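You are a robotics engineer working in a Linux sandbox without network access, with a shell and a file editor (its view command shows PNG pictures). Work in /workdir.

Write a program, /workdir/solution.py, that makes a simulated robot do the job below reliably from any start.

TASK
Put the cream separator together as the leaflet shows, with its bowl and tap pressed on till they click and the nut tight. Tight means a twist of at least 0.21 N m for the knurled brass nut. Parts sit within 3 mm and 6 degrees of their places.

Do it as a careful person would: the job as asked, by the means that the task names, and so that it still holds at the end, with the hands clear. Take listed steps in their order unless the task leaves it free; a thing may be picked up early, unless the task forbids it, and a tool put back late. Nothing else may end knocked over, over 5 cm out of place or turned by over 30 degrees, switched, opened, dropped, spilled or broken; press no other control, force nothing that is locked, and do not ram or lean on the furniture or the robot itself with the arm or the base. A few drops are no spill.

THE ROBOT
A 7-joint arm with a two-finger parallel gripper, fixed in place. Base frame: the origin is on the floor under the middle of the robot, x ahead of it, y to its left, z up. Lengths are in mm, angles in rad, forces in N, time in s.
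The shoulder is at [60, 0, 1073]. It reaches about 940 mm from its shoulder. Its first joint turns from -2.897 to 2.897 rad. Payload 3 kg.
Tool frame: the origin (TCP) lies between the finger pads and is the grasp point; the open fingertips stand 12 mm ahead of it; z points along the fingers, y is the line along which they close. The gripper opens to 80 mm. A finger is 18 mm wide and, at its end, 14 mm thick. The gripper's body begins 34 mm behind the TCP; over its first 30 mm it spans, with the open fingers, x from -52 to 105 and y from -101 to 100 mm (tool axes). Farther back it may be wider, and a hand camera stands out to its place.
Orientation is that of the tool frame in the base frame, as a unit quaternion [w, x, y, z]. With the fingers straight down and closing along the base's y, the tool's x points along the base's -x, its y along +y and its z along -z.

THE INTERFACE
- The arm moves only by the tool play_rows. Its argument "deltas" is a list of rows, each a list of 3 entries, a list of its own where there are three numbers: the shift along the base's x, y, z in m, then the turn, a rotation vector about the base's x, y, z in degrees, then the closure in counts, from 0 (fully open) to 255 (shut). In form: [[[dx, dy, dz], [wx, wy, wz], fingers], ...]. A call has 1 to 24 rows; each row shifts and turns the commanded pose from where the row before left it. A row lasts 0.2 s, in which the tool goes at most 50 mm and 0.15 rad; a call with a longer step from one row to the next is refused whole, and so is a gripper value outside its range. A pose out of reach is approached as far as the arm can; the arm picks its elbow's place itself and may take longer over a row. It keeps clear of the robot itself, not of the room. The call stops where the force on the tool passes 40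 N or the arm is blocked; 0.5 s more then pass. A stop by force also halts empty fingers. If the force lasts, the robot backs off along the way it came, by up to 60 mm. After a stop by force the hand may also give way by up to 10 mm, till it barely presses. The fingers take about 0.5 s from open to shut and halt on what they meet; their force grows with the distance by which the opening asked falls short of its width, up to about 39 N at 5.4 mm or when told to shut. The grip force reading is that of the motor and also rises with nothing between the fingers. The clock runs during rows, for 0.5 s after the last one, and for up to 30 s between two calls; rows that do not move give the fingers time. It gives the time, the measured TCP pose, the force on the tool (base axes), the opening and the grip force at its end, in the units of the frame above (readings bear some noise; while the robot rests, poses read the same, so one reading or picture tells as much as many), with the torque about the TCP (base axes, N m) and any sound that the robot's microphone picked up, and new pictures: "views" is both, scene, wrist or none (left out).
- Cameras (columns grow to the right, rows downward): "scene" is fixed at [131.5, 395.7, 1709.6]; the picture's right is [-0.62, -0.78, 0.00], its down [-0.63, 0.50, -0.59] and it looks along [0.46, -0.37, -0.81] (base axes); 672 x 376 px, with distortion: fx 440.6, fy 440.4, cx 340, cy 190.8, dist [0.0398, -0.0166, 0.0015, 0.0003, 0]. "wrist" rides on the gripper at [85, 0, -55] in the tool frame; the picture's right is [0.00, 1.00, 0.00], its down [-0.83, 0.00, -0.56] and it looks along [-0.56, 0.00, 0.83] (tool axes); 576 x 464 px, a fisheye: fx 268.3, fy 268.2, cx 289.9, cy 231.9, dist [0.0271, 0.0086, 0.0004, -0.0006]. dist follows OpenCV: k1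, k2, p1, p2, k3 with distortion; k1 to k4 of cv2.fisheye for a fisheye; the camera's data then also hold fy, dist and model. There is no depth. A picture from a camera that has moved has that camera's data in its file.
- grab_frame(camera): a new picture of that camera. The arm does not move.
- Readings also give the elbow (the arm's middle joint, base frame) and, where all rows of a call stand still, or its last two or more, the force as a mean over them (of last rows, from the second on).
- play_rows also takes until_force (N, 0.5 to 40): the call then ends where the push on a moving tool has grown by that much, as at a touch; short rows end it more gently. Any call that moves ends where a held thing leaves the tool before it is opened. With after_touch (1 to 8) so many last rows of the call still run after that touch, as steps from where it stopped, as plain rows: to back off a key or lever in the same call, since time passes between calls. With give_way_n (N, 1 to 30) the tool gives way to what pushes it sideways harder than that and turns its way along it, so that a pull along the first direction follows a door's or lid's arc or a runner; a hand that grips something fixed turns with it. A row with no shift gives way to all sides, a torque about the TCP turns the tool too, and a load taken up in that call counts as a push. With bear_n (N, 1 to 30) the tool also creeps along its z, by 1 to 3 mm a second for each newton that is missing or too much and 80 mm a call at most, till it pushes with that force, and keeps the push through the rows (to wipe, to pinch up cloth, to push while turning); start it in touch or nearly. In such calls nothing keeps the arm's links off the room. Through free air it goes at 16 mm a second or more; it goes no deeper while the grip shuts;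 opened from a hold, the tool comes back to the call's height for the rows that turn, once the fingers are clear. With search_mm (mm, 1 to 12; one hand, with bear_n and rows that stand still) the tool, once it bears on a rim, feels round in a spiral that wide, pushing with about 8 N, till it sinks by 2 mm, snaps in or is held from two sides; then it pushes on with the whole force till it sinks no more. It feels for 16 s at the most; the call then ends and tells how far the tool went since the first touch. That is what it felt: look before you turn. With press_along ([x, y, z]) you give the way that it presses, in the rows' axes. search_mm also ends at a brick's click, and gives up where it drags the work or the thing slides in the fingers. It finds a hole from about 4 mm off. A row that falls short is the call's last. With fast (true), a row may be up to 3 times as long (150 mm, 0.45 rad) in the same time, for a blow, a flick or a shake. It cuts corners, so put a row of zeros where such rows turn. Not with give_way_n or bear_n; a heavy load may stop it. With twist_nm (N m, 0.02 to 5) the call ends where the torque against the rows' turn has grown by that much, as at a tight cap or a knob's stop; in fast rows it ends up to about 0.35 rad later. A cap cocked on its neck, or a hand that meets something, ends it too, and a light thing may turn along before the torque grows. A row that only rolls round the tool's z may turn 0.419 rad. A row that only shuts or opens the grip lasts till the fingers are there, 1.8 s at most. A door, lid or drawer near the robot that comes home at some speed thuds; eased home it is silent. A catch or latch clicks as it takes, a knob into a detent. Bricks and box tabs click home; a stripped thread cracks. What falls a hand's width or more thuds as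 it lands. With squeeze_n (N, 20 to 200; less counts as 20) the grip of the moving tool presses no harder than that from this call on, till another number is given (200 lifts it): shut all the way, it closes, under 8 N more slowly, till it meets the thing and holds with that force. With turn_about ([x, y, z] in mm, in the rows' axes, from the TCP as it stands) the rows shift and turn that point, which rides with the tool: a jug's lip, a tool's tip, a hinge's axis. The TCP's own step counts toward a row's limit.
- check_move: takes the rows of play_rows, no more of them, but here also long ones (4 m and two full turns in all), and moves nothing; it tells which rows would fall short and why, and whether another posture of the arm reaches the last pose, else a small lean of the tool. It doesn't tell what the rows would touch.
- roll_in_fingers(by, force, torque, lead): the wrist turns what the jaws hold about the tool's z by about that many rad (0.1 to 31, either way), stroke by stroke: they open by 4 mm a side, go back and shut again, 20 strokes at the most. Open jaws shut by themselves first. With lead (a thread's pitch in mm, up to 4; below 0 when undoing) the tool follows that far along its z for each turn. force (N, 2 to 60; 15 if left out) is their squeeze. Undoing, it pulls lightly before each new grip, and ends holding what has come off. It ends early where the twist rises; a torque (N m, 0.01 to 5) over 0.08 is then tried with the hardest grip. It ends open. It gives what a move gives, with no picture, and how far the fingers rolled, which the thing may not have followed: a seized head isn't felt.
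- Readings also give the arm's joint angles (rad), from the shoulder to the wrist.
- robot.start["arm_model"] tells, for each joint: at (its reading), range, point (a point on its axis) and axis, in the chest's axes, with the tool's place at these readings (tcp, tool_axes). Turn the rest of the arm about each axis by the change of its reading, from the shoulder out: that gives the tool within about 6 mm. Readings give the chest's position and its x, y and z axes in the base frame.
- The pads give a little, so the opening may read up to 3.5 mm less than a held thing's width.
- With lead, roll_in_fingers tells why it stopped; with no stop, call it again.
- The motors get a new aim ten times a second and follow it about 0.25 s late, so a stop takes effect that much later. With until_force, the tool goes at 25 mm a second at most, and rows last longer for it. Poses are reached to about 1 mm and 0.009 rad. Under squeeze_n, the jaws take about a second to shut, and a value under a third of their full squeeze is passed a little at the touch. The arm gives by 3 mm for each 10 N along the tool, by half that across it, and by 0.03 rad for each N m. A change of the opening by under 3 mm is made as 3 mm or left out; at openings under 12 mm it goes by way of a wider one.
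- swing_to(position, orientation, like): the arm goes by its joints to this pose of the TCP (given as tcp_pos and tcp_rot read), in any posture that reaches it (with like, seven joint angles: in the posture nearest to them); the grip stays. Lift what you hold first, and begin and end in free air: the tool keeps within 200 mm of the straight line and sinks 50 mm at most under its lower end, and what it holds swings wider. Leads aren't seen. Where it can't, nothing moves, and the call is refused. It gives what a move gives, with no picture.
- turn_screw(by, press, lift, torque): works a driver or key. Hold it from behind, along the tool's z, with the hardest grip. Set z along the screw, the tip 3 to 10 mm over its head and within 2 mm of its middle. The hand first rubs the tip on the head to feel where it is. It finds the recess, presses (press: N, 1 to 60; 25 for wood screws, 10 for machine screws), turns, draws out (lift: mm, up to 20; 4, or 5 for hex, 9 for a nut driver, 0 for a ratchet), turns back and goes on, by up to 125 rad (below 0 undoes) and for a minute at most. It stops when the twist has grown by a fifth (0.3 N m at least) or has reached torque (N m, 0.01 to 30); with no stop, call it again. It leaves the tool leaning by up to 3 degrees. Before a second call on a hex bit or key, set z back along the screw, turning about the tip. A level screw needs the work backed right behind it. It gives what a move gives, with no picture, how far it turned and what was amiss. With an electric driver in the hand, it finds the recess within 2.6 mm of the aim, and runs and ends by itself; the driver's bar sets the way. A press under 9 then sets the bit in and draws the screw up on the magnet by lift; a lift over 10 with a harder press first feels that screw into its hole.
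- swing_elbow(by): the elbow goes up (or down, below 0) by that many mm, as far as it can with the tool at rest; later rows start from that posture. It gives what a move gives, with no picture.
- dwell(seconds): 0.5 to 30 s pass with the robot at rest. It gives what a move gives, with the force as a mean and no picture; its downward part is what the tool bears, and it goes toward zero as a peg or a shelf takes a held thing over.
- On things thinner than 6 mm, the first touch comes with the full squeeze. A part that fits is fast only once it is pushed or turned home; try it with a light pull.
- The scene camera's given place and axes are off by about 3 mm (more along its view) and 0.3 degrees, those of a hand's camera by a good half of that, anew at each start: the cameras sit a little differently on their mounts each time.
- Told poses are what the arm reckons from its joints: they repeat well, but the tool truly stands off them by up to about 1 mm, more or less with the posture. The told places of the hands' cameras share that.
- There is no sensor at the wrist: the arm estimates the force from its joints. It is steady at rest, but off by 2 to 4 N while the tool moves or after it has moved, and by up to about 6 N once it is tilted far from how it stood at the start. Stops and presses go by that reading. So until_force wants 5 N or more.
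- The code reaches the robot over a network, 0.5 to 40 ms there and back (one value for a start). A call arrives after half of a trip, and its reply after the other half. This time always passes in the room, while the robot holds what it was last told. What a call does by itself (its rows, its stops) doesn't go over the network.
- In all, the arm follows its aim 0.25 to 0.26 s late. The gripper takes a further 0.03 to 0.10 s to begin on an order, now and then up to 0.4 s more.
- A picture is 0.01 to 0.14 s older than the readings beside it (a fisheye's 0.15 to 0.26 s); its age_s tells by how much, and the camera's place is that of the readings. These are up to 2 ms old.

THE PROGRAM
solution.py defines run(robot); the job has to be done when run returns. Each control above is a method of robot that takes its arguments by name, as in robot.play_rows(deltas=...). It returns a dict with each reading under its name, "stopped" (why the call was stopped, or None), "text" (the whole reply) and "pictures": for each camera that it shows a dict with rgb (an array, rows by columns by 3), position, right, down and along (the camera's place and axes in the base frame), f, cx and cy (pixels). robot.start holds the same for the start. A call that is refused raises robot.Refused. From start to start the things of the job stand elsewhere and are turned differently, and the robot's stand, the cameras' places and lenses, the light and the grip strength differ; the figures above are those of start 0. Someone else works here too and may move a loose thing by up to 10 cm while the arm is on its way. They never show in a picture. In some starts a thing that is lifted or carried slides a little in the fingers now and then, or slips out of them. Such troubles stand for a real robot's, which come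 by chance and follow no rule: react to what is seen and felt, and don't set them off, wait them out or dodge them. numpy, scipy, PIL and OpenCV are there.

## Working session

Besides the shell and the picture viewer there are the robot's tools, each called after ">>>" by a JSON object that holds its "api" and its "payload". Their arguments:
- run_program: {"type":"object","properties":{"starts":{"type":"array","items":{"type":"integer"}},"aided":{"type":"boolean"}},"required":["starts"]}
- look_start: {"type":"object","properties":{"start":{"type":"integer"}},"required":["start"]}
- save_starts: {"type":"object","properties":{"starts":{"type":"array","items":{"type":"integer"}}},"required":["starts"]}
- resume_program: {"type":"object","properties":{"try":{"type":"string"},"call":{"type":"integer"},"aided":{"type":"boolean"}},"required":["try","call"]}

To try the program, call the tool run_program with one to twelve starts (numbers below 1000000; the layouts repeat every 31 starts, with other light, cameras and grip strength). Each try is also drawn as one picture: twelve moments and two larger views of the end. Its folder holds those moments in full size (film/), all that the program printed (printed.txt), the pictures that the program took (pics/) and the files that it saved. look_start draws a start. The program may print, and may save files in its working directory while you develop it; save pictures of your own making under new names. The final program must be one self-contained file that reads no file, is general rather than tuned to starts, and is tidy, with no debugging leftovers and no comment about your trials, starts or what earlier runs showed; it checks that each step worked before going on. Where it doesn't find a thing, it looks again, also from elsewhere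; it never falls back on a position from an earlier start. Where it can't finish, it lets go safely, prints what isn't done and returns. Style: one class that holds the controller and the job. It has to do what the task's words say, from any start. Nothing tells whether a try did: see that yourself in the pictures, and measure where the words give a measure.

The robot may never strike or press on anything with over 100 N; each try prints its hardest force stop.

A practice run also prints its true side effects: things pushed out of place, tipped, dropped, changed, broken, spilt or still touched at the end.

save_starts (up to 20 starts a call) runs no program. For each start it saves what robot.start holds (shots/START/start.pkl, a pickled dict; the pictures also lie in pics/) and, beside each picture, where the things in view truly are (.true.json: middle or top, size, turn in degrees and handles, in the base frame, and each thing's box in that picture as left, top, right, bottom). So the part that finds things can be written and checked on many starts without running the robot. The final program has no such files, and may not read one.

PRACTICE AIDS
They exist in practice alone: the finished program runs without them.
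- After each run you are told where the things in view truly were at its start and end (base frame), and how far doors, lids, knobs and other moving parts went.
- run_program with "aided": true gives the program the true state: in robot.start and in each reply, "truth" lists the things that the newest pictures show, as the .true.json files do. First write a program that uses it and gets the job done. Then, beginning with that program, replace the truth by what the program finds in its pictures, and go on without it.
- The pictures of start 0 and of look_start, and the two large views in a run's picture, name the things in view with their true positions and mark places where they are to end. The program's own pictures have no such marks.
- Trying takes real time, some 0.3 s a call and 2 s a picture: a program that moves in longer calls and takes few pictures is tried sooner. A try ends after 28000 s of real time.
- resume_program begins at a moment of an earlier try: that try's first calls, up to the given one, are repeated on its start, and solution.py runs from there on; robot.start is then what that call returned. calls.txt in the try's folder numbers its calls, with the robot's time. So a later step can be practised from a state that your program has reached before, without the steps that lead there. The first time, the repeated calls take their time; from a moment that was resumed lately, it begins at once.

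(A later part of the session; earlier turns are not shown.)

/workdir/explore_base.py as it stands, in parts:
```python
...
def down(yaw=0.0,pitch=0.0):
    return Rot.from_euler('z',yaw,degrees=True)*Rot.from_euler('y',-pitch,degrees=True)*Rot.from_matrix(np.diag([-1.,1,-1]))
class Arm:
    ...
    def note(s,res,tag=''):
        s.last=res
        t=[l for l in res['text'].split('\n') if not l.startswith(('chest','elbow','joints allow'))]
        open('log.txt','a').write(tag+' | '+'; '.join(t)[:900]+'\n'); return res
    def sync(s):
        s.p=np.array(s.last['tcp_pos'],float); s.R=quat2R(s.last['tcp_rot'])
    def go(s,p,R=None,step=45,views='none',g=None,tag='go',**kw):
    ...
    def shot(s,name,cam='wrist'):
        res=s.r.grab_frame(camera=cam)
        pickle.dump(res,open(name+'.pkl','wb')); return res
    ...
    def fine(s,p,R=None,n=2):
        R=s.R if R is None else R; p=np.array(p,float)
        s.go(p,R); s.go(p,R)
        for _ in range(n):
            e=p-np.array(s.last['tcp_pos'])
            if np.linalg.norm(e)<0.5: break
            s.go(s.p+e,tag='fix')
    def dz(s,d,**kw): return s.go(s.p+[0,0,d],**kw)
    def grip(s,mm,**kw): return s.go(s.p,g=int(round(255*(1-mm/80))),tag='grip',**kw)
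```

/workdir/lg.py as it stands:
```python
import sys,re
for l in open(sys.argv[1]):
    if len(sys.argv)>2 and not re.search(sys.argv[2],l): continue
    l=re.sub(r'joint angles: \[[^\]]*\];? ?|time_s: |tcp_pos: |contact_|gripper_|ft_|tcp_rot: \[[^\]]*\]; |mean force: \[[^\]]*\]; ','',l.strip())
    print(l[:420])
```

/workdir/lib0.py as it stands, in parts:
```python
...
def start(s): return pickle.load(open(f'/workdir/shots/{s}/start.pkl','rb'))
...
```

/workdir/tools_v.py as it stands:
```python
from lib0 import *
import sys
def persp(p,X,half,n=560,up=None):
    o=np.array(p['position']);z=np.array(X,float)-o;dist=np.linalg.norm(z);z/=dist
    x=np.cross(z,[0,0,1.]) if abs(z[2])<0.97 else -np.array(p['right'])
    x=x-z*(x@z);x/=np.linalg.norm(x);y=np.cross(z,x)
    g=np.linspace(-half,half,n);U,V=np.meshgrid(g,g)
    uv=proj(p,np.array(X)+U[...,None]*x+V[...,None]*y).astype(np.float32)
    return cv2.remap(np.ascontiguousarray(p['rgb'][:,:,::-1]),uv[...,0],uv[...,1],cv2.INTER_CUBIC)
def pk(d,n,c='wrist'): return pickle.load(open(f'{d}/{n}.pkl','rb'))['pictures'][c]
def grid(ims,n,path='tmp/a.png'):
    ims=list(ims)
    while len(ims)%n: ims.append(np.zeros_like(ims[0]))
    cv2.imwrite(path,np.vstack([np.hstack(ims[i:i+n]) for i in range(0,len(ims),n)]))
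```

```bash
cd /workdir; cat runs/009_start8/calls.txt | head -3; wc -l runs/009_start8/calls.txt; awk '{printf "%s:%s:%s ", $1,$2,substr($4,1,4)}' runs/009_start8/calls.txt | cut -c1800-5000; ls runs/009_start8; python lg.py runs/009_start8/log.txt | cut -c1-150 | sed -n '40,64p'; grep -n "^S=" runs/009_start8/solution.py
```

```text
1 2.5 s play_rows
2 4.0 s play_rows
3 5.3 s play_rows
143 runs/009_start8/calls.txt
 135:139.0:play 136:140.0:play 137:140.9:play 138:141.8:play 139:142.5:play 140:143.4:play 141:144.3:play 142:145.1:play 143:145.1:grab 
blue_g.pkl
blue_h.pkl
blue_hs.pkl
blue_r.pkl
blue_t.pkl
calls.txt
cham_g.pkl
cham_h.pkl
cham_hs.pkl
cham_r.pkl
cham_t.pkl
end.pkl
film
film.png
float_g.pkl
float_h.pkl
float_hs.pkl
float_r.pkl
float_t.pkl
log.txt
pics
printed.txt
solution.py
tank_g.pkl
tank_h.pkl
tank_hs.pkl
tank_r.pkl
tank_t.pkl
tap_g.pkl
tap_h.pkl
tap_t.pkl
yellow_g.pkl
yellow_h.pkl
yellow_hs.pkl
yellow_r.pkl
yellow_t.pkl
go [346.8 350.8 790. ] | 54.5; [346.2, 351.1, 789.7]; force: [-0.3, 0.3, 2.0]; torque: [-0.22, -0.18, -0.01]; width: 66.7; grip_force: 0.0; 
go [346.8 350.8 790. ] | 55.2; [345.7, 350.6, 788.5]; force: [0.2, -0.2, 0.7]; torque: [-0.07, -0.14, 0.07]; width: 66.7; grip_force: 0.1; 
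fix [347.9 351.  791.5] | 55.9; [347.3, 350.8, 790.1]; force: [-1.7, -0.9, 1.0]; torque: [-0.05, -0.32, -0.08]; width: 66.7; grip_force: 0.0; 
touch [347.9 351.  771.5] | 57.6; [347.3, 351.5, 774.4]; force: [0.3, 0.3, 2.2]; torque: [-0.11, -0.03, 0.04]; width: 66.7; grip_force: 0.0; stopped i
go [347.3 351.5 775.4] | 58.4; [347.4, 351.6, 775.4]; force: [0.3, -1.1, 0.9]; torque: [0.09, -0.01, 0.08]; width: 66.7; grip_force: 0.1; 
grip [347.3 351.5 775.4] | 59.8; [347.4, 351.6, 775.4]; force: [0.3, -1.3, 1.0]; torque: [0.14, -0.03, 0.07]; width: 57.4; grip_force: 37.8; 
go [347.3 351.5 805.4] | 60.5; [347.4, 350.9, 804.8]; force: [0.0, -0.5, -0.5]; torque: [-0.01, -0.05, -0.14]; width: 57.4; grip_force: 37.8; 
go [347.3 351.5 805.4] | 61.2; [347.5, 351.1, 804.8]; force: [-0.4, -0.6, -0.3]; torque: [0.0, -0.1, -0.15]; width: 57.4; grip_force: 37.7; 
go [346.8 350.8 980. ] | 62.5; [346.1, 350.1, 979.4]; force: [0.1, -1.1, 0.6]; torque: [0.07, -0.05, 0.0]; width: 57.1; grip_force: 37.5; 
go [481.7 410.1 980. ] | 63.9; [481.6, 409.0, 980.0]; force: [-0.8, 0.6, 0.4]; torque: [-0.15, -0.18, 0.04]; width: 57.1; grip_force: 37.1; 
go [481.7 410.1 954. ] | 64.6; [481.7, 410.1, 954.2]; force: [0.1, -0.7, -0.3]; torque: [0.03, 0.0, 0.05]; width: 57.1; grip_force: 37.3; 
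go [481.7 410.1 954. ] | 65.3; [481.5, 409.8, 954.0]; force: [0.1, -0.7, -0.2]; torque: [0.02, 0.0, 0.05]; width: 57.1; grip_force: 36.7; 
touch [481.7 410.1 930. ] | 67.3; [481.9, 410.0, 940.0]; force: [-0.3, 0.3, -0.8]; torque: [-0.01, -0.09, -0.07]; width: 57.1; grip_force: 36.5; stopp
grip [481.9 410.  940. ] | 68.2; [481.9, 410.1, 940.2]; force: [-0.4, 0.3, 0.1]; torque: [0.0, -0.09, -0.06]; width: 66.0; grip_force: 0.0; 
go [ 481.9  410.  1000. ] | 69.1; [481.7, 410.0, 1000.5]; force: [0.0, -0.8, 0.2]; torque: [0.08, -0.03, -0.03]; width: 66.0; grip_force: 0.1; 
go [ 481.9  410.  1000. ] | 69.9; [481.8, 410.1, 1000.7]; force: [0.0, -0.7, -0.1]; torque: [0.07, -0.02, -0.02]; width: 66.0; grip_force: 0.1; 
go [ 695.2  403.1 1000. ] | 71.4; [694.7, 403.0, 1000.4]; force: [0.1, -2.0, 1.0]; torque: [0.26, 0.0, -0.08]; width: 30.0; grip_force: 0.0; 
go [695.2 403.1 778. ] | 72.9; [695.0, 402.8, 778.7]; force: [-1.5, -0.4, 1.4]; torque: [0.06, -0.19, -0.02]; width: 30.0; grip_force: 0.1; the forear
go [695.2 403.1 778. ] | 73.7; [694.9, 402.7, 778.8]; force: [-1.7, -0.4, 1.4]; torque: [0.07, -0.19, -0.01]; width: 30.0; grip_force: 0.1; 
fix [695.5 403.5 777.2] | 74.4; [695.6, 402.8, 778.1]; force: [-0.8, -0.3, 1.1]; torque: [0.01, -0.03, -0.05]; width: 30.0; grip_force: 0.1; the forea
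touch [695.5 403.5 757.2] | 76.0; [701.7, 405.1, 774.0]; force: [-0.9, -1.4, 0.8]; torque: [-0.01, -0.21, -0.03]; width: 30.0; grip_force: 0.1; the fo
go [701.7 405.1 775. ] | 76.7; [701.7, 405.2, 774.1]; force: [-0.9, -1.3, 1.0]; torque: [-0.01, -0.22, -0.03]; width: 30.0; grip_force: 0.1; the forea
grip [701.7 405.1 775. ] | 77.7; [701.4, 404.9, 774.5]; force: [0.3, -1.4, 1.4]; torque: [0.02, -0.13, -0.07]; width: 0.0; grip_force: 29.9; the forea
go [701.7 405.1 805. ] | 78.5; [700.6, 405.2, 804.3]; force: [-0.5, -1.1, 1.0]; torque: [0.03, -0.15, 0.07]; width: 0.0; grip_force: 29.4; hardest pre
go [701.7 405.1 805. ] | 79.2; [700.7, 405.2, 804.2]; force: [-0.6, -1.0, 0.7]; torque: [0.0, -0.13, 0.05]; width: 0.0; grip_force: 28.8; hardest pres
50:S=np.array([481.7,410.1])
```

```bash
cd /workdir; grep -n -E " (6[5-9]|7[0-2])\.[0-9] s" runs/009_start8/calls.txt; wc -l runs/00[789]_start8/calls.txt; tail -2 runs/007_start8/calls.txt runs/008_start8/calls.txt; cat runs/009_start8/printed.txt | head; python lg.py runs/009_start8/log.txt | cut -c1-100 | head -3
```

```text
62:62 65.3 s play_rows
63:63 65.3 s grab_frame
64:64 65.3 s grab_frame
65:65 67.3 s play_rows
66:66 67.3 s grab_frame
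67:67 68.2 s play_rows
68:68 69.1 s play_rows
69:69 69.9 s play_rows
70:70 69.9 s grab_frame
71:71 71.4 s play_rows
72:72 72.9 s play_rows
  77 runs/007_start8/calls.txt
 169 runs/008_start8/calls.txt
 143 runs/009_start8/calls.txt
 389 total
go [ 450.  300. 1000.] | 2.5; [450.1, 299.8, 999.7]; force: [-0.8, -1.2, 1.3]; torque: [0.01, -0.03,
go [573.3 204.8 940. ] | 4.0; [573.1, 204.7, 940.1]; force: [0.2, -0.4, 1.8]; torque: [-0.01, -0.07,
go [573.3 204.8 786. ] | 5.3; [572.9, 204.8, 786.3]; force: [1.3, -1.0, 2.0]; torque: [0.04, 0.06, -tail: option used in invalid context -- 2
```

View /workdir/runs/009_start8/film.png

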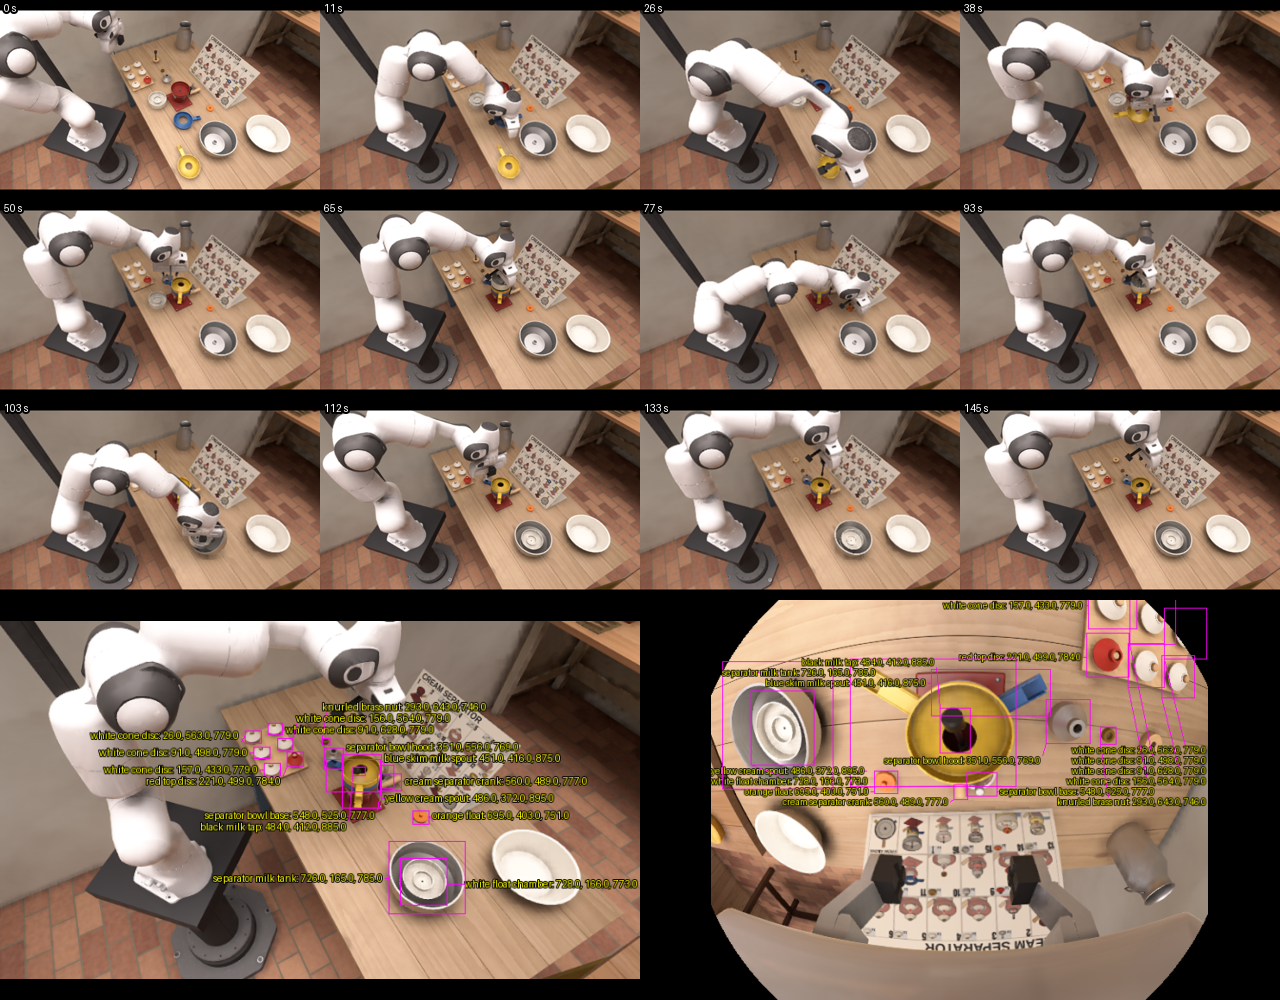

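```bash
cd /workdir; cat explore_base.py > solution.py; cat >> solution.py <<'E'
S=np.array([481.7,410.1])
def run(robot):
    a=Arm(robot)
    if robot.start['time_s']>100:
        a.go([*S,930],a.R,g=120); a.fine([*S,927],n=1)
        for i in range(3):
            r=robot.roll_in_fingers(by=20,force=20,torque=0.3,lead=1.5); a.note(r,'roll'); a.sync()
            if 'twist' in r['text']: break
        a.shot('nut_e')
        a.grip(0,squeeze_n=200); 
        for i in range(3):
            r=robot.play_rows(deltas=[[[0,0,0],[0,0,-3],255]]*10,twist_nm=0.35); a.note(r,'twist'); a.sync()
            r=robot.dwell(seconds=0.5); a.note(r,'dwell')
        a.grip(60); a.dz(60); a.go(a.p); a.shot('nut_f')
        return
    def Y(yaw): return np.array([-np.sin(np.radians(yaw)),np.cos(np.radians(yaw)),0])
    def RR(yaw): return Rot.from_rotvec(np.cross([0,0,-1],Y(yaw))*np.radians(5))*down(yaw)
    c=np.array([751.5,167.7,0]);p=c-94.3*Y(-76);S3=np.array([*S,0])
    a.g=int(255*(1-30/80)); a.go(p+[0,0,1000],RR(-76)); a.fine(p+[0,0,860],n=1); a.go(a.p); a.shot('tank_pre')
    a.dz(-48,until_force=8,tag='down'); a.go(a.p); a.grip(0,squeeze_n=200); a.go(a.p); a.shot('tank_g0'); a.dz(30,step=10); a.go(a.p); a.shot('tank_g');a.shot('tank_gs','scene')
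    a.go(p+[0,0,1070]); q=S3-94.3*Y(-45); a.go(q+[0,0,1070],RR(-45)); a.fine(q+[0,0,1040],n=1); a.shot('tank_h'); a.shot('tank_hs','scene')
    a.dz(-35,step=3,until_force=6,tag='touch'); a.go(a.p); a.shot('tank_t'); a.grip(30); a.dz(60); a.go(a.p); a.shot('tank_r'); a.shot('tank_rs','scene')
    a.go([300,500,1150],down(45),g=100); a.go([210.4,731.3,960]); a.fine([210.4,731.3,838],n=1); a.grip(0); a.dz(60); a.go(a.p); a.shot('tap_g')
    a.go([260,600,1170]); a.go([*S,1170]); a.fine([*S,1085],n=1); a.shot('tap_h')
    a.dz(-50,step=3,until_force=6,tag='touch'); a.shot('tap_t')
    for i in range(8):
        r=a.dz(-2,step=1,tag='press')
        if 'snap' in r['text']: break
    a.go(a.last['tcp_pos']); a.grip(50); a.dz(60); a.go(a.p); a.shot('end')
E
tail -n 3 runs/008_start8/calls.txt;  python lg.py runs/008_start8/log.txt | tail -n 5 | cut -c1-400
```

```text
167 187.8 s grab_frame
168 214.8 s roll_in_fingers
169 214.8 s grab_frame
go [481.7 410.1 940. ] | 184.2; [481.5, 409.3, 939.7]; force: [0.3, -0.2, 0.4]; torque: [-0.04, 0.09, -0.13]; width: 25.4; grip_force: 38.1; 
fix [481.9 410.9 940.3] | 185.0; [481.1, 410.2, 939.5]; force: [0.6, 0.5, 0.5]; torque: [-0.1, 0.06, 0.02]; width: 25.4; grip_force: 38.4; 
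fix [482.5 410.8 940.8] | 185.7; [482.2, 410.7, 940.4]; force: [0.7, 0.0, 0.4]; torque: [-0.08, 0.13, -0.02]; width: 25.4; grip_force: 37.8; 
touch [482.5 410.8 915.8] | 187.7; [481.7, 410.5, 929.1]; force: [-0.6, -0.3, 0.8]; torque: [0.1, 0.0, 0.08]; width: 25.4; grip_force: 37.9; stopped in row 8: the force on the tool changed by as much as was asked; the commanded pose now lies on the row's line, as far along as the tool got
roll | 214.8; [480.8, 409.6, 927.7]; force: [0.6, -0.6, 1.4]; torque: [0.12, 0.07, -0.07]; width: 39.6; grip_force: 0.1; fingers rolled: 6.283; strokes: 4
```

>>> {"api": "resume_program", "payload": {"try": "runs/009_start8", "call": 70}}

```text
start 8: the program ran to its end; ended at 127 s after 60 calls; force stops 0; side effects: none; picture: runs/011_start8/film.png
truly, at the start (base frame, mm): white cone disc middle [26.0, 563.0, 779.0], turned -45.0 degrees; white cone disc middle [91.0, 498.0, 779.0], turned -45.0 degrees; white cone disc middle [157.0, 433.0, 779.0], turned -45.0 degrees; white cone disc middle [91.0, 628.0, 779.0], turned -45.0 degrees; white cone disc middle [156.0, 564.0, 779.0], turned -45.0 degrees; red top disc middle [221.0, 499.0, 784.0], turned -45.0 degrees; separator bowl hood middle [351.0, 556.0, 769.0], turned 68.0 degrees; blue skim milk spout middle [571.0, 269.0, 753.0], turned 118.0 degrees; yellow cream spout middle [613.0, 21.0, 753.0], turned -141.0 degrees; white float chamber middle [346.0, 351.0, 763.0], turned -26.0 degrees; orange float middle [694.0, 403.0, 751.0], turned 79.0 degrees; separator milk tank middle [751.0, 168.0, 785.0], turned -134.0 degrees; separator bowl base middle [548.0, 525.0, 777.0], turned 51.0 degrees; knurled brass nut middle [293.0, 643.0, 746.0],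 turned -24.0 degrees; black milk tap middle [209.0, 731.0, 794.0], turned -42.0 degrees; disc holder middle [124.0, 531.0, 768.0], turned -45.0 degrees
truly, at the end (base frame, mm): white cone disc middle [26.0, 563.0, 779.0], turned -45.0 degrees; white cone disc middle [91.0, 498.0, 779.0], turned -45.0 degrees; white cone disc middle [157.0, 433.0, 779.0], turned -45.0 degrees; white cone disc middle [91.0, 628.0, 779.0], turned -45.0 degrees; white cone disc middle [156.0, 564.0, 779.0], turned -45.0 degrees; red top disc middle [221.0, 499.0, 784.0], turned -45.0 degrees; separator bowl hood middle [351.0, 556.0, 769.0], turned 68.0 degrees; blue skim milk spout middle [452.0, 417.0, 875.0], turned -102.0 degrees; yellow cream spout middle [488.0, 374.0, 895.0], turned 10.0 degrees; white float chamber middle [482.0, 409.0, 925.0], turned -2.0 degrees; orange float middle [694.0, 403.0, 751.0], turned 79.0 degrees; separator milk tank middle [479.0, 411.0, 991.0], turned -97.0 degrees; separator bowl base middle [548.0, 525.0, 777.0], turned 51.0 degrees; knurled brass nut middle [293.0, 643.0, 746.0], turned -24.0 degrees; black milk tap middle [486.0, 450.0, 1001.0], turned -44.0 degrees; cream separator crank middle [560.0, 489.0, 777.0], turned to 0.0 degrees (shut 0.0, open 360.0)
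truly, parts that move: cream separator crank turns from 0 (shut) to 360 (open) degrees: 0 at the start, 0 to 0 on the way, 0 at the end
```

```bash
cd /workdir; python lg.py runs/011_start8/log.txt | cut -c1-190 | grep -v -E "^fix" | sed -n '3,44p'; python - <<'E'
from tools_v import *
d='runs/011_start8'
ims=[pk(d,n)['rgb'][:,:,::-1] for n in ('tank_pre','tank_g0','tank_g','tank_h','tank_t','tank_r','tap_h','tap_t','end')]
grid(ims,3)
E
```

```text
go [660.  144.9 860. ] | 75.7; [659.1, 144.4, 858.8]; force: [-0.8, -1.1, -0.2]; torque: [0.08, -0.09, -0.14]; width: 30.0; grip_force: 0.0; 
go [660.9 145.4 861.2] | 77.1; [660.0, 144.6, 860.1]; force: [0.2, -0.9, 0.0]; torque: [0.08, 0.01, -0.12]; width: 30.0; grip_force: 0.0; 
down [660.9 145.4 813.2] | 79.6; [660.4, 144.4, 812.8]; force: [-0.2, -0.9, 0.0]; torque: [0.04, -0.05, 0.02]; width: 30.0; grip_force: 0.1; 
go [660.9 145.4 813.2] | 80.3; [660.1, 144.4, 812.6]; force: [0.1, -1.2, -0.2]; torque: [0.06, 0.0, 0.03]; width: 30.0; grip_force: 0.0; 
grip [660.9 145.4 813.2] | 81.2; [660.3, 144.5, 812.5]; force: [-0.1, -1.0, 1.4]; torque: [-0.01, -0.36, 0.0]; width: 2.6; grip_force: 38.5; 
go [660.9 145.4 813.2] | 81.9; [660.3, 144.5, 812.5]; force: [-0.1, -1.0, 1.3]; torque: [-0.02, -0.33, 0.01]; width: 2.6; grip_force: 38.2; 
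go [660.9 145.4 843.2] | 83.1; [659.9, 144.3, 841.9]; force: [0.7, -1.2, -2.4]; torque: [-0.14, 0.29, 0.04]; width: 2.6; grip_force: 38.1; 
go [660.9 145.4 843.2] | 83.8; [659.9, 144.3, 842.3]; force: [0.2, -1.4, -2.5]; torque: [-0.11, 0.27, 0.04]; width: 2.6; grip_force: 37.6; 
go [ 660.   144.9 1070. ] | 85.7; [658.5, 143.9, 1069.1]; force: [-0.9, -1.4, -2.0]; torque: [-0.04, 0.14, 0.0]; width: 2.6; grip_force: 38.5; 
go [ 415.   343.4 1070. ] | 87.8; [413.8, 342.0, 1069.2]; force: [0.3, -2.1, -2.0]; torque: [0.07, 0.09, -0.11]; width: 2.6; grip_force: 37.6; 
go [ 415.   343.4 1040. ] | 88.6; [413.4, 342.3, 1039.3]; force: [0.5, -1.2, -2.6]; torque: [-0.12, 0.15, 0.02]; width: 2.6; grip_force: 38.1; 
go [ 415.   343.4 1040. ] | 89.3; [413.4, 342.1, 1039.2]; force: [0.7, -1.2, -3.1]; torque: [-0.12, 0.17, 0.01]; width: 2.6; grip_force: 37.9; 
touch [ 416.6  344.7 1005.8] | 92.4; [416.2, 344.0, 1020.8]; force: [0.3, -0.1, 0.0]; torque: [-0.04, 0.03, -0.09]; width: 2.6; grip_force: 37.9; stopped in row 9: the force on the tool chan
go [ 416.2  344.  1020.8] | 93.1; [415.3, 343.5, 1020.4]; force: [-0.2, -0.8, 1.1]; torque: [0.05, 0.0, -0.05]; width: 2.6; grip_force: 38.0; 
grip [ 416.2  344.  1020.8] | 94.1; [415.4, 343.6, 1020.4]; force: [-1.1, -0.1, -0.1]; torque: [0.08, -0.17, 0.02]; width: 29.7; grip_force: 0.1; 
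go [ 416.2  344.  1080.8] | 95.0; [415.6, 343.7, 1080.6]; force: [-0.4, -1.1, -0.1]; torque: [0.1, -0.14, -0.07]; width: 29.7; grip_force: 0.2; 
go [ 416.2  344.  1080.8] | 95.7; [415.8, 343.7, 1080.3]; force: [-0.5, -1.3, 0.1]; torque: [0.11, -0.15, -0.06]; width: 29.7; grip_force: 0.1; 
go [ 300.  500. 1150.] | 98.7; [299.2, 499.8, 1149.3]; force: [-0.3, -0.9, 1.4]; torque: [0.06, -0.23, -0.03]; width: 48.8; grip_force: 0.1; 
go [210.4 731.3 960. ] | 101.5; [210.3, 730.7, 961.2]; force: [0.5, -0.3, -0.5]; torque: [-0.18, -0.16, 0.09]; width: 48.8; grip_force: 0.0; 
go [210.4 731.3 838. ] | 102.7; [210.5, 730.5, 838.2]; force: [0.1, -0.7, 0.7]; torque: [0.0, 0.01, -0.23]; width: 48.8; grip_force: 0.0; 
go [210.4 731.3 838. ] | 104.2; [209.4, 730.1, 838.2]; force: [-0.5, -0.5, 1.6]; torque: [-0.06, -0.04, -0.19]; width: 48.8; grip_force: 0.1; 
grip [211.4 732.5 837.8] | 105.8; [211.1, 732.0, 837.9]; force: [-1.0, -0.5, 1.2]; torque: [-0.05, -0.09, 0.0]; width: 21.1; grip_force: 38.1; 
go [211.4 732.5 897.8] | 106.7; [210.8, 731.8, 897.4]; force: [-0.4, -1.3, -0.2]; torque: [0.16, -0.14, -0.02]; width: 21.1; grip_force: 38.1; 
go [211.4 732.5 897.8] | 107.5; [210.8, 731.9, 897.8]; force: [-1.0, -1.6, 0.7]; torque: [0.13, -0.2, 0.01]; width: 21.1; grip_force: 38.1; 
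go [ 260.  600. 1170.] | 109.4; [259.5, 599.3, 1169.4]; force: [-0.9, -0.3, 0.2]; torque: [-0.19, -0.2, -0.02]; width: 21.1; grip_force: 37.9; 
go [ 481.7  410.1 1170. ] | 111.3; [481.2, 410.0, 1170.5]; force: [-0.5, 0.4, 0.8]; torque: [0.11, -0.05, 0.05]; width: 21.1; grip_force: 37.9; 
go [ 481.7  410.1 1085. ] | 112.2; [481.2, 409.6, 1085.6]; force: [0.1, -0.7, 1.4]; torque: [0.02, -0.07, -0.12]; width: 21.1; grip_force: 38.1; 
go [ 481.7  410.1 1085. ] | 112.9; [481.1, 409.6, 1085.2]; force: [-0.1, -0.6, 1.6]; torque: [-0.04, -0.03, -0.13]; width: 21.1; grip_force: 38.4; 
touch [ 482.3  410.6 1034.8] | 115.9; [481.9, 410.9, 1067.9]; force: [0.6, -1.4, 1.9]; torque: [0.04, -0.01, -0.13]; width: 21.1; grip_force: 37.6; stopped in row 8: the force on the tool ch
press [ 481.9  410.9 1065.9] | 116.8; [481.9, 411.0, 1067.9]; force: [0.5, -1.6, 5.3]; torque: [-0.01, 0.05, -0.14]; width: 21.1; grip_force: 37.8; 
press [ 481.9  410.9 1063.9] | 117.8; [482.0, 411.1, 1067.9]; force: [0.0, -2.0, 8.8]; torque: [-0.06, 0.1, -0.14]; width: 21.1; grip_force: 38.3; 
press [ 481.9  410.9 1061.9] | 118.7; [482.1, 411.3, 1067.8]; force: [-0.5, -1.9, 12.7]; torque: [-0.02, 0.11, 0.1]; width: 21.1; grip_force: 38.1; 
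press [ 481.9  410.9 1059.9] | 119.6; [482.1, 411.4, 1067.7]; force: [0.6, -1.1, 15.5]; torque: [-0.06, 0.31, 0.07]; width: 21.1; grip_force: 37.9; 
press [ 481.9  410.9 1057.9] | 120.5; [481.9, 411.2, 1067.7]; force: [0.7, 0.1, 18.1]; torque: [0.0, 0.22, 0.11]; width: 21.1; grip_force: 38.4; 
press [ 481.9  410.9 1055.9] | 121.4; [481.9, 411.2, 1067.7]; force: [0.7, 0.2, 21.4]; torque: [-0.02, 0.25, 0.11]; width: 21.1; grip_force: 38.2; 
press [ 481.9  410.9 1053.9] | 122.3; [482.0, 411.3, 1067.6]; force: [0.7, 0.2, 24.7]; torque: [-0.07, 0.27, 0.12]; width: 21.1; grip_force: 38.2; 
press [ 481.9  410.9 1051.9] | 123.3; [482.2, 411.4, 1067.6]; force: [0.1, -0.4, 28.0]; torque: [-0.15, 0.32, 0.12]; width: 21.1; grip_force: 37.8; 
go [ 482.2  411.4 1067.6] | 124.0; [481.8, 410.8, 1067.7]; force: [0.5, 0.8, 1.5]; torque: [0.05, -0.08, 0.12]; width: 21.1; grip_force: 38.0; 
grip [ 482.2  411.4 1067.6] | 124.9; [481.8, 410.8, 1067.7]; force: [-0.3, 0.1, 0.7]; torque: [-0.11, -0.03, 0.25]; width: 50.2; grip_force: 0.1; 
go [ 482.2  411.4 1127.6] | 125.8; [481.4, 410.8, 1127.3]; force: [-0.4, -0.7, 0.7]; torque: [-0.06, -0.15, 0.04]; width: 50.2; grip_force: 0.1; 
go [ 482.2  411.4 1127.6] | 126.5; [481.5, 410.8, 1127.2]; force: [-0.8, -0.7, 0.9]; torque: [-0.03, -0.14, 0.05]; width: 50.2; grip_force: 0.1; 
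```

View /workdir/tmp/a.png

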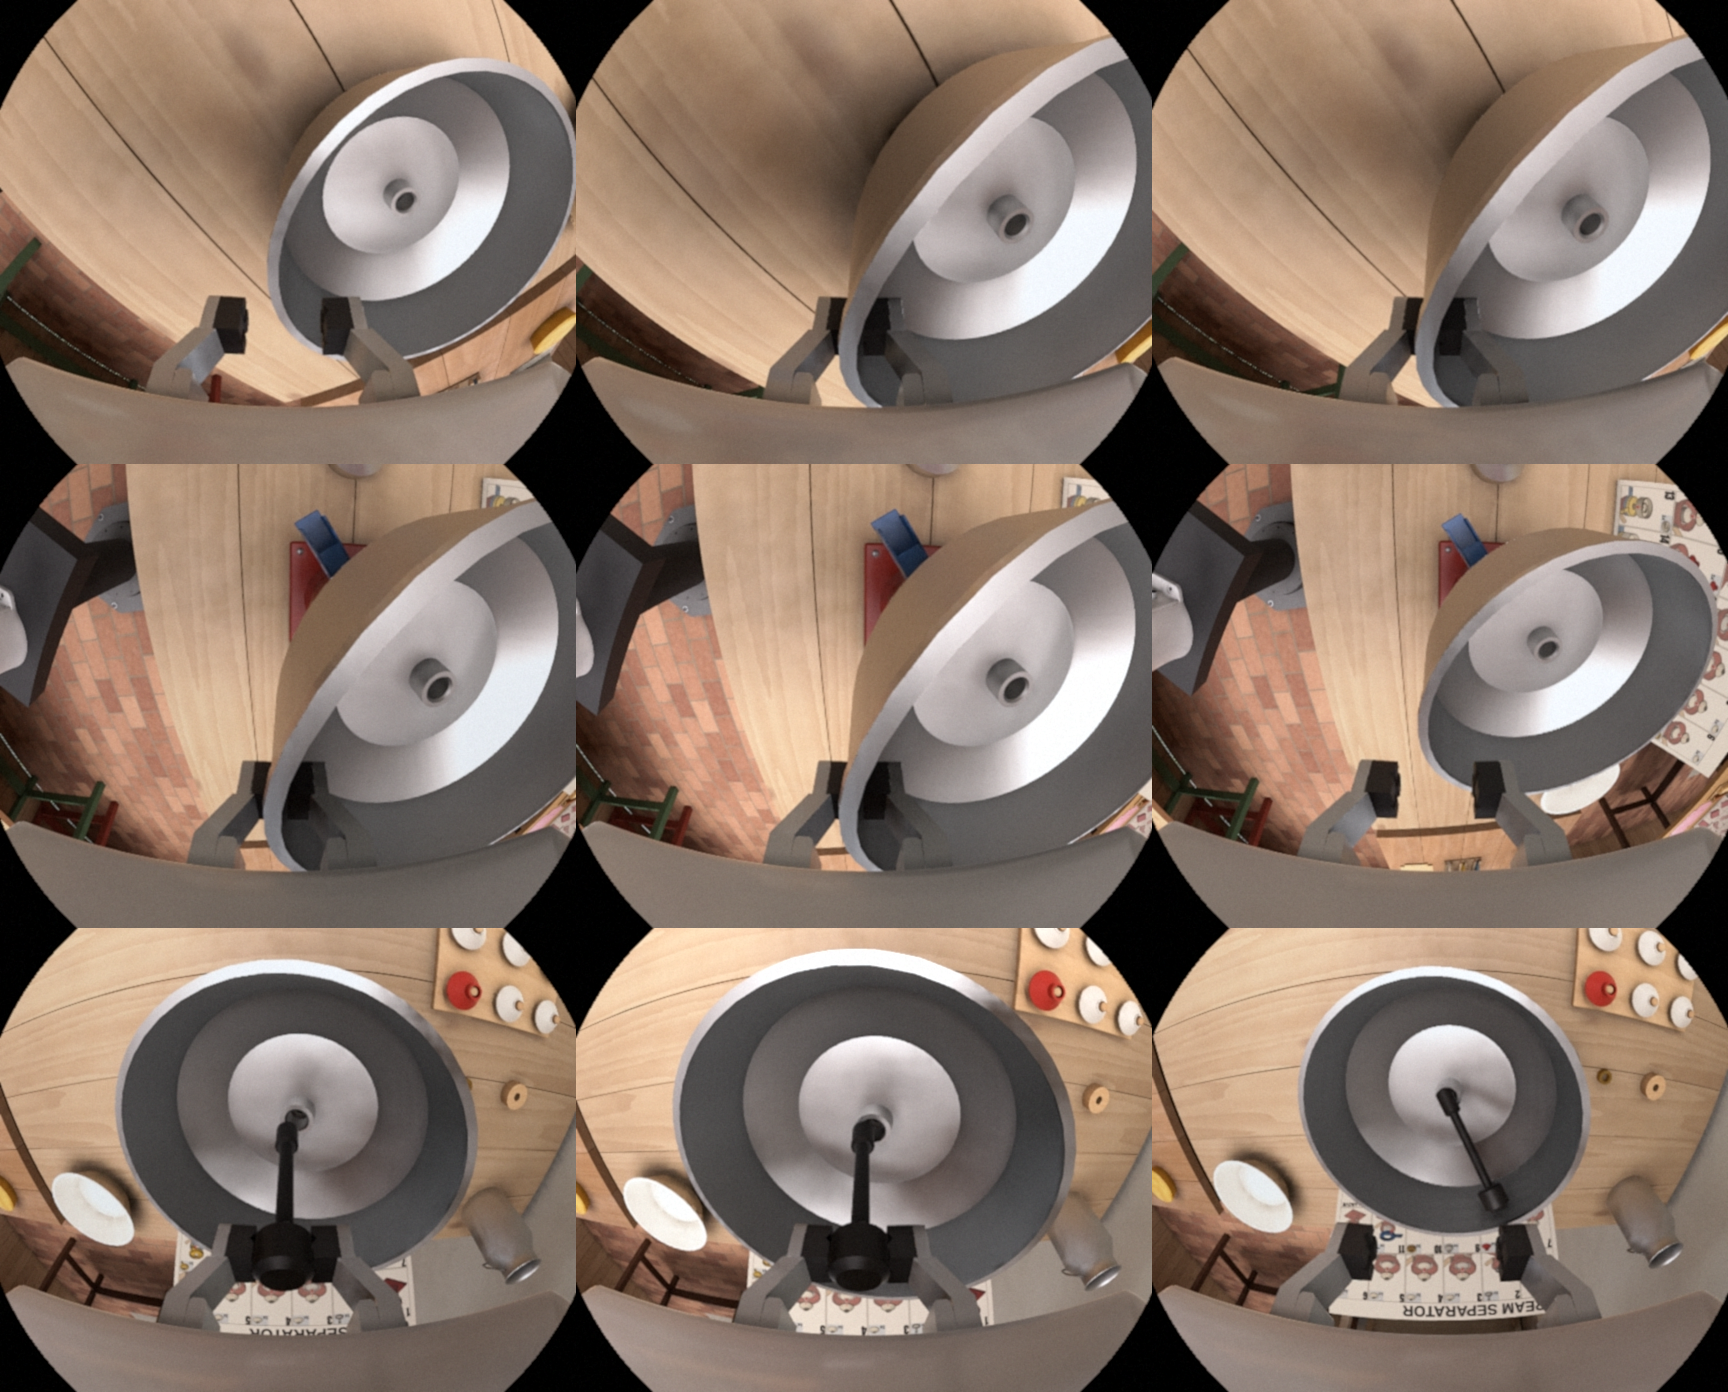

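>>> {"api": "resume_program", "payload": {"try": "runs/008_start8", "call": 169}}

```text
start 8: the program ran to its end; ended at 403 s after 18 calls; force stops 0; side effects: none; picture: runs/012_start8/film.png
truly, at the start (base frame, mm): white cone disc middle [26.0, 563.0, 779.0], turned -45.0 degrees; white cone disc middle [91.0, 498.0, 779.0], turned -45.0 degrees; white cone disc middle [157.0, 433.0, 779.0], turned -45.0 degrees; white cone disc middle [91.0, 628.0, 779.0], turned -45.0 degrees; white cone disc middle [156.0, 564.0, 779.0], turned -45.0 degrees; red top disc middle [221.0, 499.0, 784.0], turned -45.0 degrees; separator bowl hood middle [351.0, 556.0, 769.0], turned 68.0 degrees; blue skim milk spout middle [571.0, 269.0, 753.0], turned 118.0 degrees; yellow cream spout middle [613.0, 21.0, 753.0], turned -141.0 degrees; white float chamber middle [346.0, 351.0, 763.0], turned -26.0 degrees; orange float middle [694.0, 403.0, 751.0], turned 79.0 degrees; separator milk tank middle [751.0, 168.0, 785.0], turned -134.0 degrees; separator bowl base middle [548.0, 525.0, 777.0], turned 51.0 degrees; knurled brass nut middle [293.0, 643.0, 746.0], turned -24.0 degrees; black milk tap middle [209.0, 731.0, 794.0], turned -42.0 degrees; disc holder middle [124.0, 531.0, 768.0], turned -45.0 degrees
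truly, at the end (base frame, mm): white cone disc middle [26.0, 563.0, 779.0], turned -45.0 degrees; white cone disc middle [92.0, 498.0, 779.0], turned -22.0 degrees; white cone disc middle [480.0, 410.0, 860.0], turned -40.0 degrees; white cone disc middle [91.0, 628.0, 779.0], turned -45.0 degrees; white cone disc middle [156.0, 563.0, 779.0], turned -45.0 degrees; red top disc middle [222.0, 499.0, 784.0], turned -45.0 degrees; separator bowl hood middle [438.0, 598.0, 769.0], turned 65.0 degrees; blue skim milk spout middle [571.0, 269.0, 753.0], turned 118.0 degrees; yellow cream spout middle [613.0, 21.0, 753.0], turned -141.0 degrees; white float chamber middle [346.0, 351.0, 763.0], turned -26.0 degrees; orange float middle [694.0, 403.0, 751.0], turned 79.0 degrees; separator milk tank middle [751.0, 168.0, 785.0], turned -134.0 degrees; separator bowl base middle [481.0, 410.0, 881.0], turned -143.0 degrees; knurled brass nut middle [293.0, 643.0, 746.0], turned -24.0 degrees; black milk tap middle [209.0, 731.0, 794.0], turned -42.0 degrees; cream separator crank middle [560.0, 489.0, 777.0], turned to 0.0 degrees (shut 0.0, open 360.0)
truly, parts that move: cream separator crank turns from 0 (shut) to 360 (open) degrees: 0 at the start, 0 to 0 on the way, 0 at the end
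```

View /workdir/runs/012_start8/film.png

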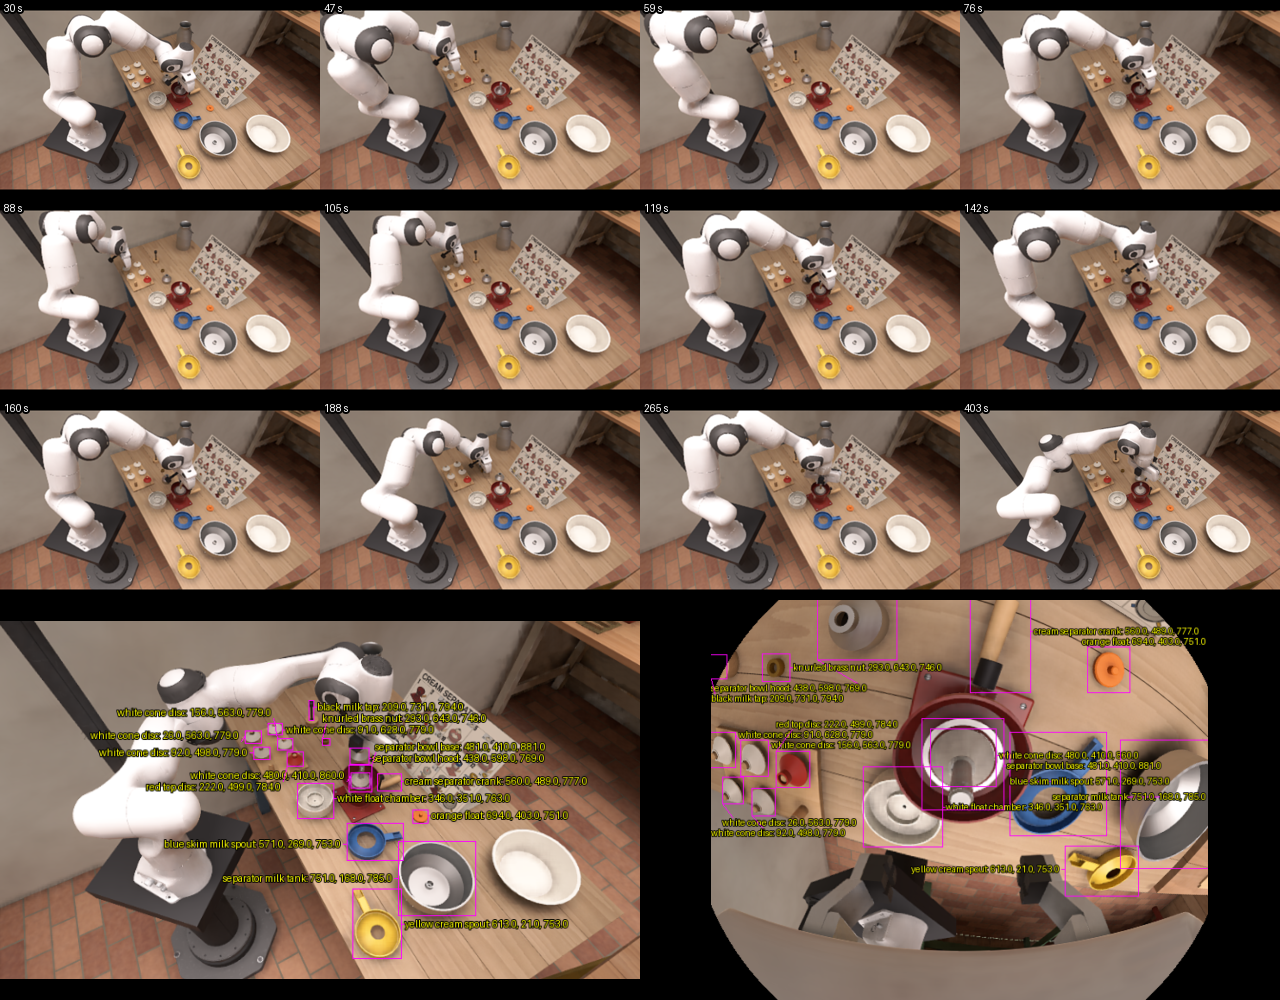

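```bash
cd /workdir; python lg.py runs/012_start8/log.txt | cut -c1-330 | head -12; cat runs/012_start8/printed.txt | head
```

```text
go [481.7 410.1 930. ] | 203.5; [481.3, 410.1, 929.8]; force: [0.5, -0.4, 2.3]; torque: [-0.07, 0.0, -0.01]; width: 41.9; grip_force: 0.0; 
go [481.7 410.1 927. ] | 204.3; [481.6, 410.1, 927.1]; force: [-0.5, 0.1, 2.2]; torque: [0.01, -0.09, 0.11]; width: 41.9; grip_force: 0.1; 
go [481.7 410.1 927. ] | 205.0; [481.5, 410.1, 927.0]; force: [-0.6, -0.1, 2.0]; torque: [0.04, -0.1, 0.12]; width: 41.9; grip_force: 0.0; 
roll | 264.9; [481.5, 410.1, 924.6]; force: [0.0, 0.5, 2.0]; torque: [-0.05, -0.03, 0.07]; width: 25.1; grip_force: 0.0; fingers rolled: 17.977; strokes: 7
roll | 333.7; [481.0, 409.9, 923.1]; force: [-0.9, 1.5, 1.7]; torque: [-0.01, -0.11, -0.1]; width: 25.1; grip_force: 0.0; fingers rolled: 18.85; strokes: 7
roll | 393.6; [481.0, 408.8, 923.7]; force: [0.3, 0.0, 1.9]; torque: [-0.09, 0.01, 0.05]; width: 25.1; grip_force: 0.2; fingers rolled: 12.654; strokes: 7
grip [481.  408.8 923.7] | 394.6; [481.0, 408.8, 923.7]; force: [0.3, -0.1, 1.9]; torque: [-0.09, 0.03, 0.04]; width: 14.9; grip_force: 37.6; 
twist | 395.5; [481.0, 408.6, 924.0]; force: [-0.6, 0.1, 1.4]; torque: [-0.04, 0.01, -0.05]; width: 14.9; grip_force: 37.9; out of reach, approached as far as the arm can: row 2 (row 2: joint 7 at its end (1 is at the shoulder); short by 0.0 mm and 0.052 rad)
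dwell | 396.5; [481.0, 408.6, 924.0]; force: [-0.3, 0.2, 1.3]; torque: [-0.04, 0.01, -0.06]; width: 14.9; grip_force: 38.3; 
twist | 397.2; [481.0, 408.6, 924.0]; force: [-0.2, 0.3, 1.4]; torque: [-0.04, 0.02, -0.07]; width: 14.9; grip_force: 37.4; out of reach, approached as far as the arm can: row 1 (row 1: joint 7 at its end (1 is at the shoulder); short by 0.0 mm and 0.052 rad)
dwell | 398.2; [481.0, 408.6, 924.0]; force: [-0.4, 0.3, 1.4]; torque: [-0.05, 0.01, -0.06]; width: 14.9; grip_force: 38.3; 
twist | 398.9; [481.0, 408.6, 924.0]; force: [-0.3, 0.3, 1.4]; torque: [-0.05, 0.0, -0.06]; width: 14.9; grip_force: 38.0; out of reach, approached as far as the arm can: row 1 (row 1: joint 7 at its end (1 is at the shoulder); short by 0.0 mm and 0.052 rad)
```

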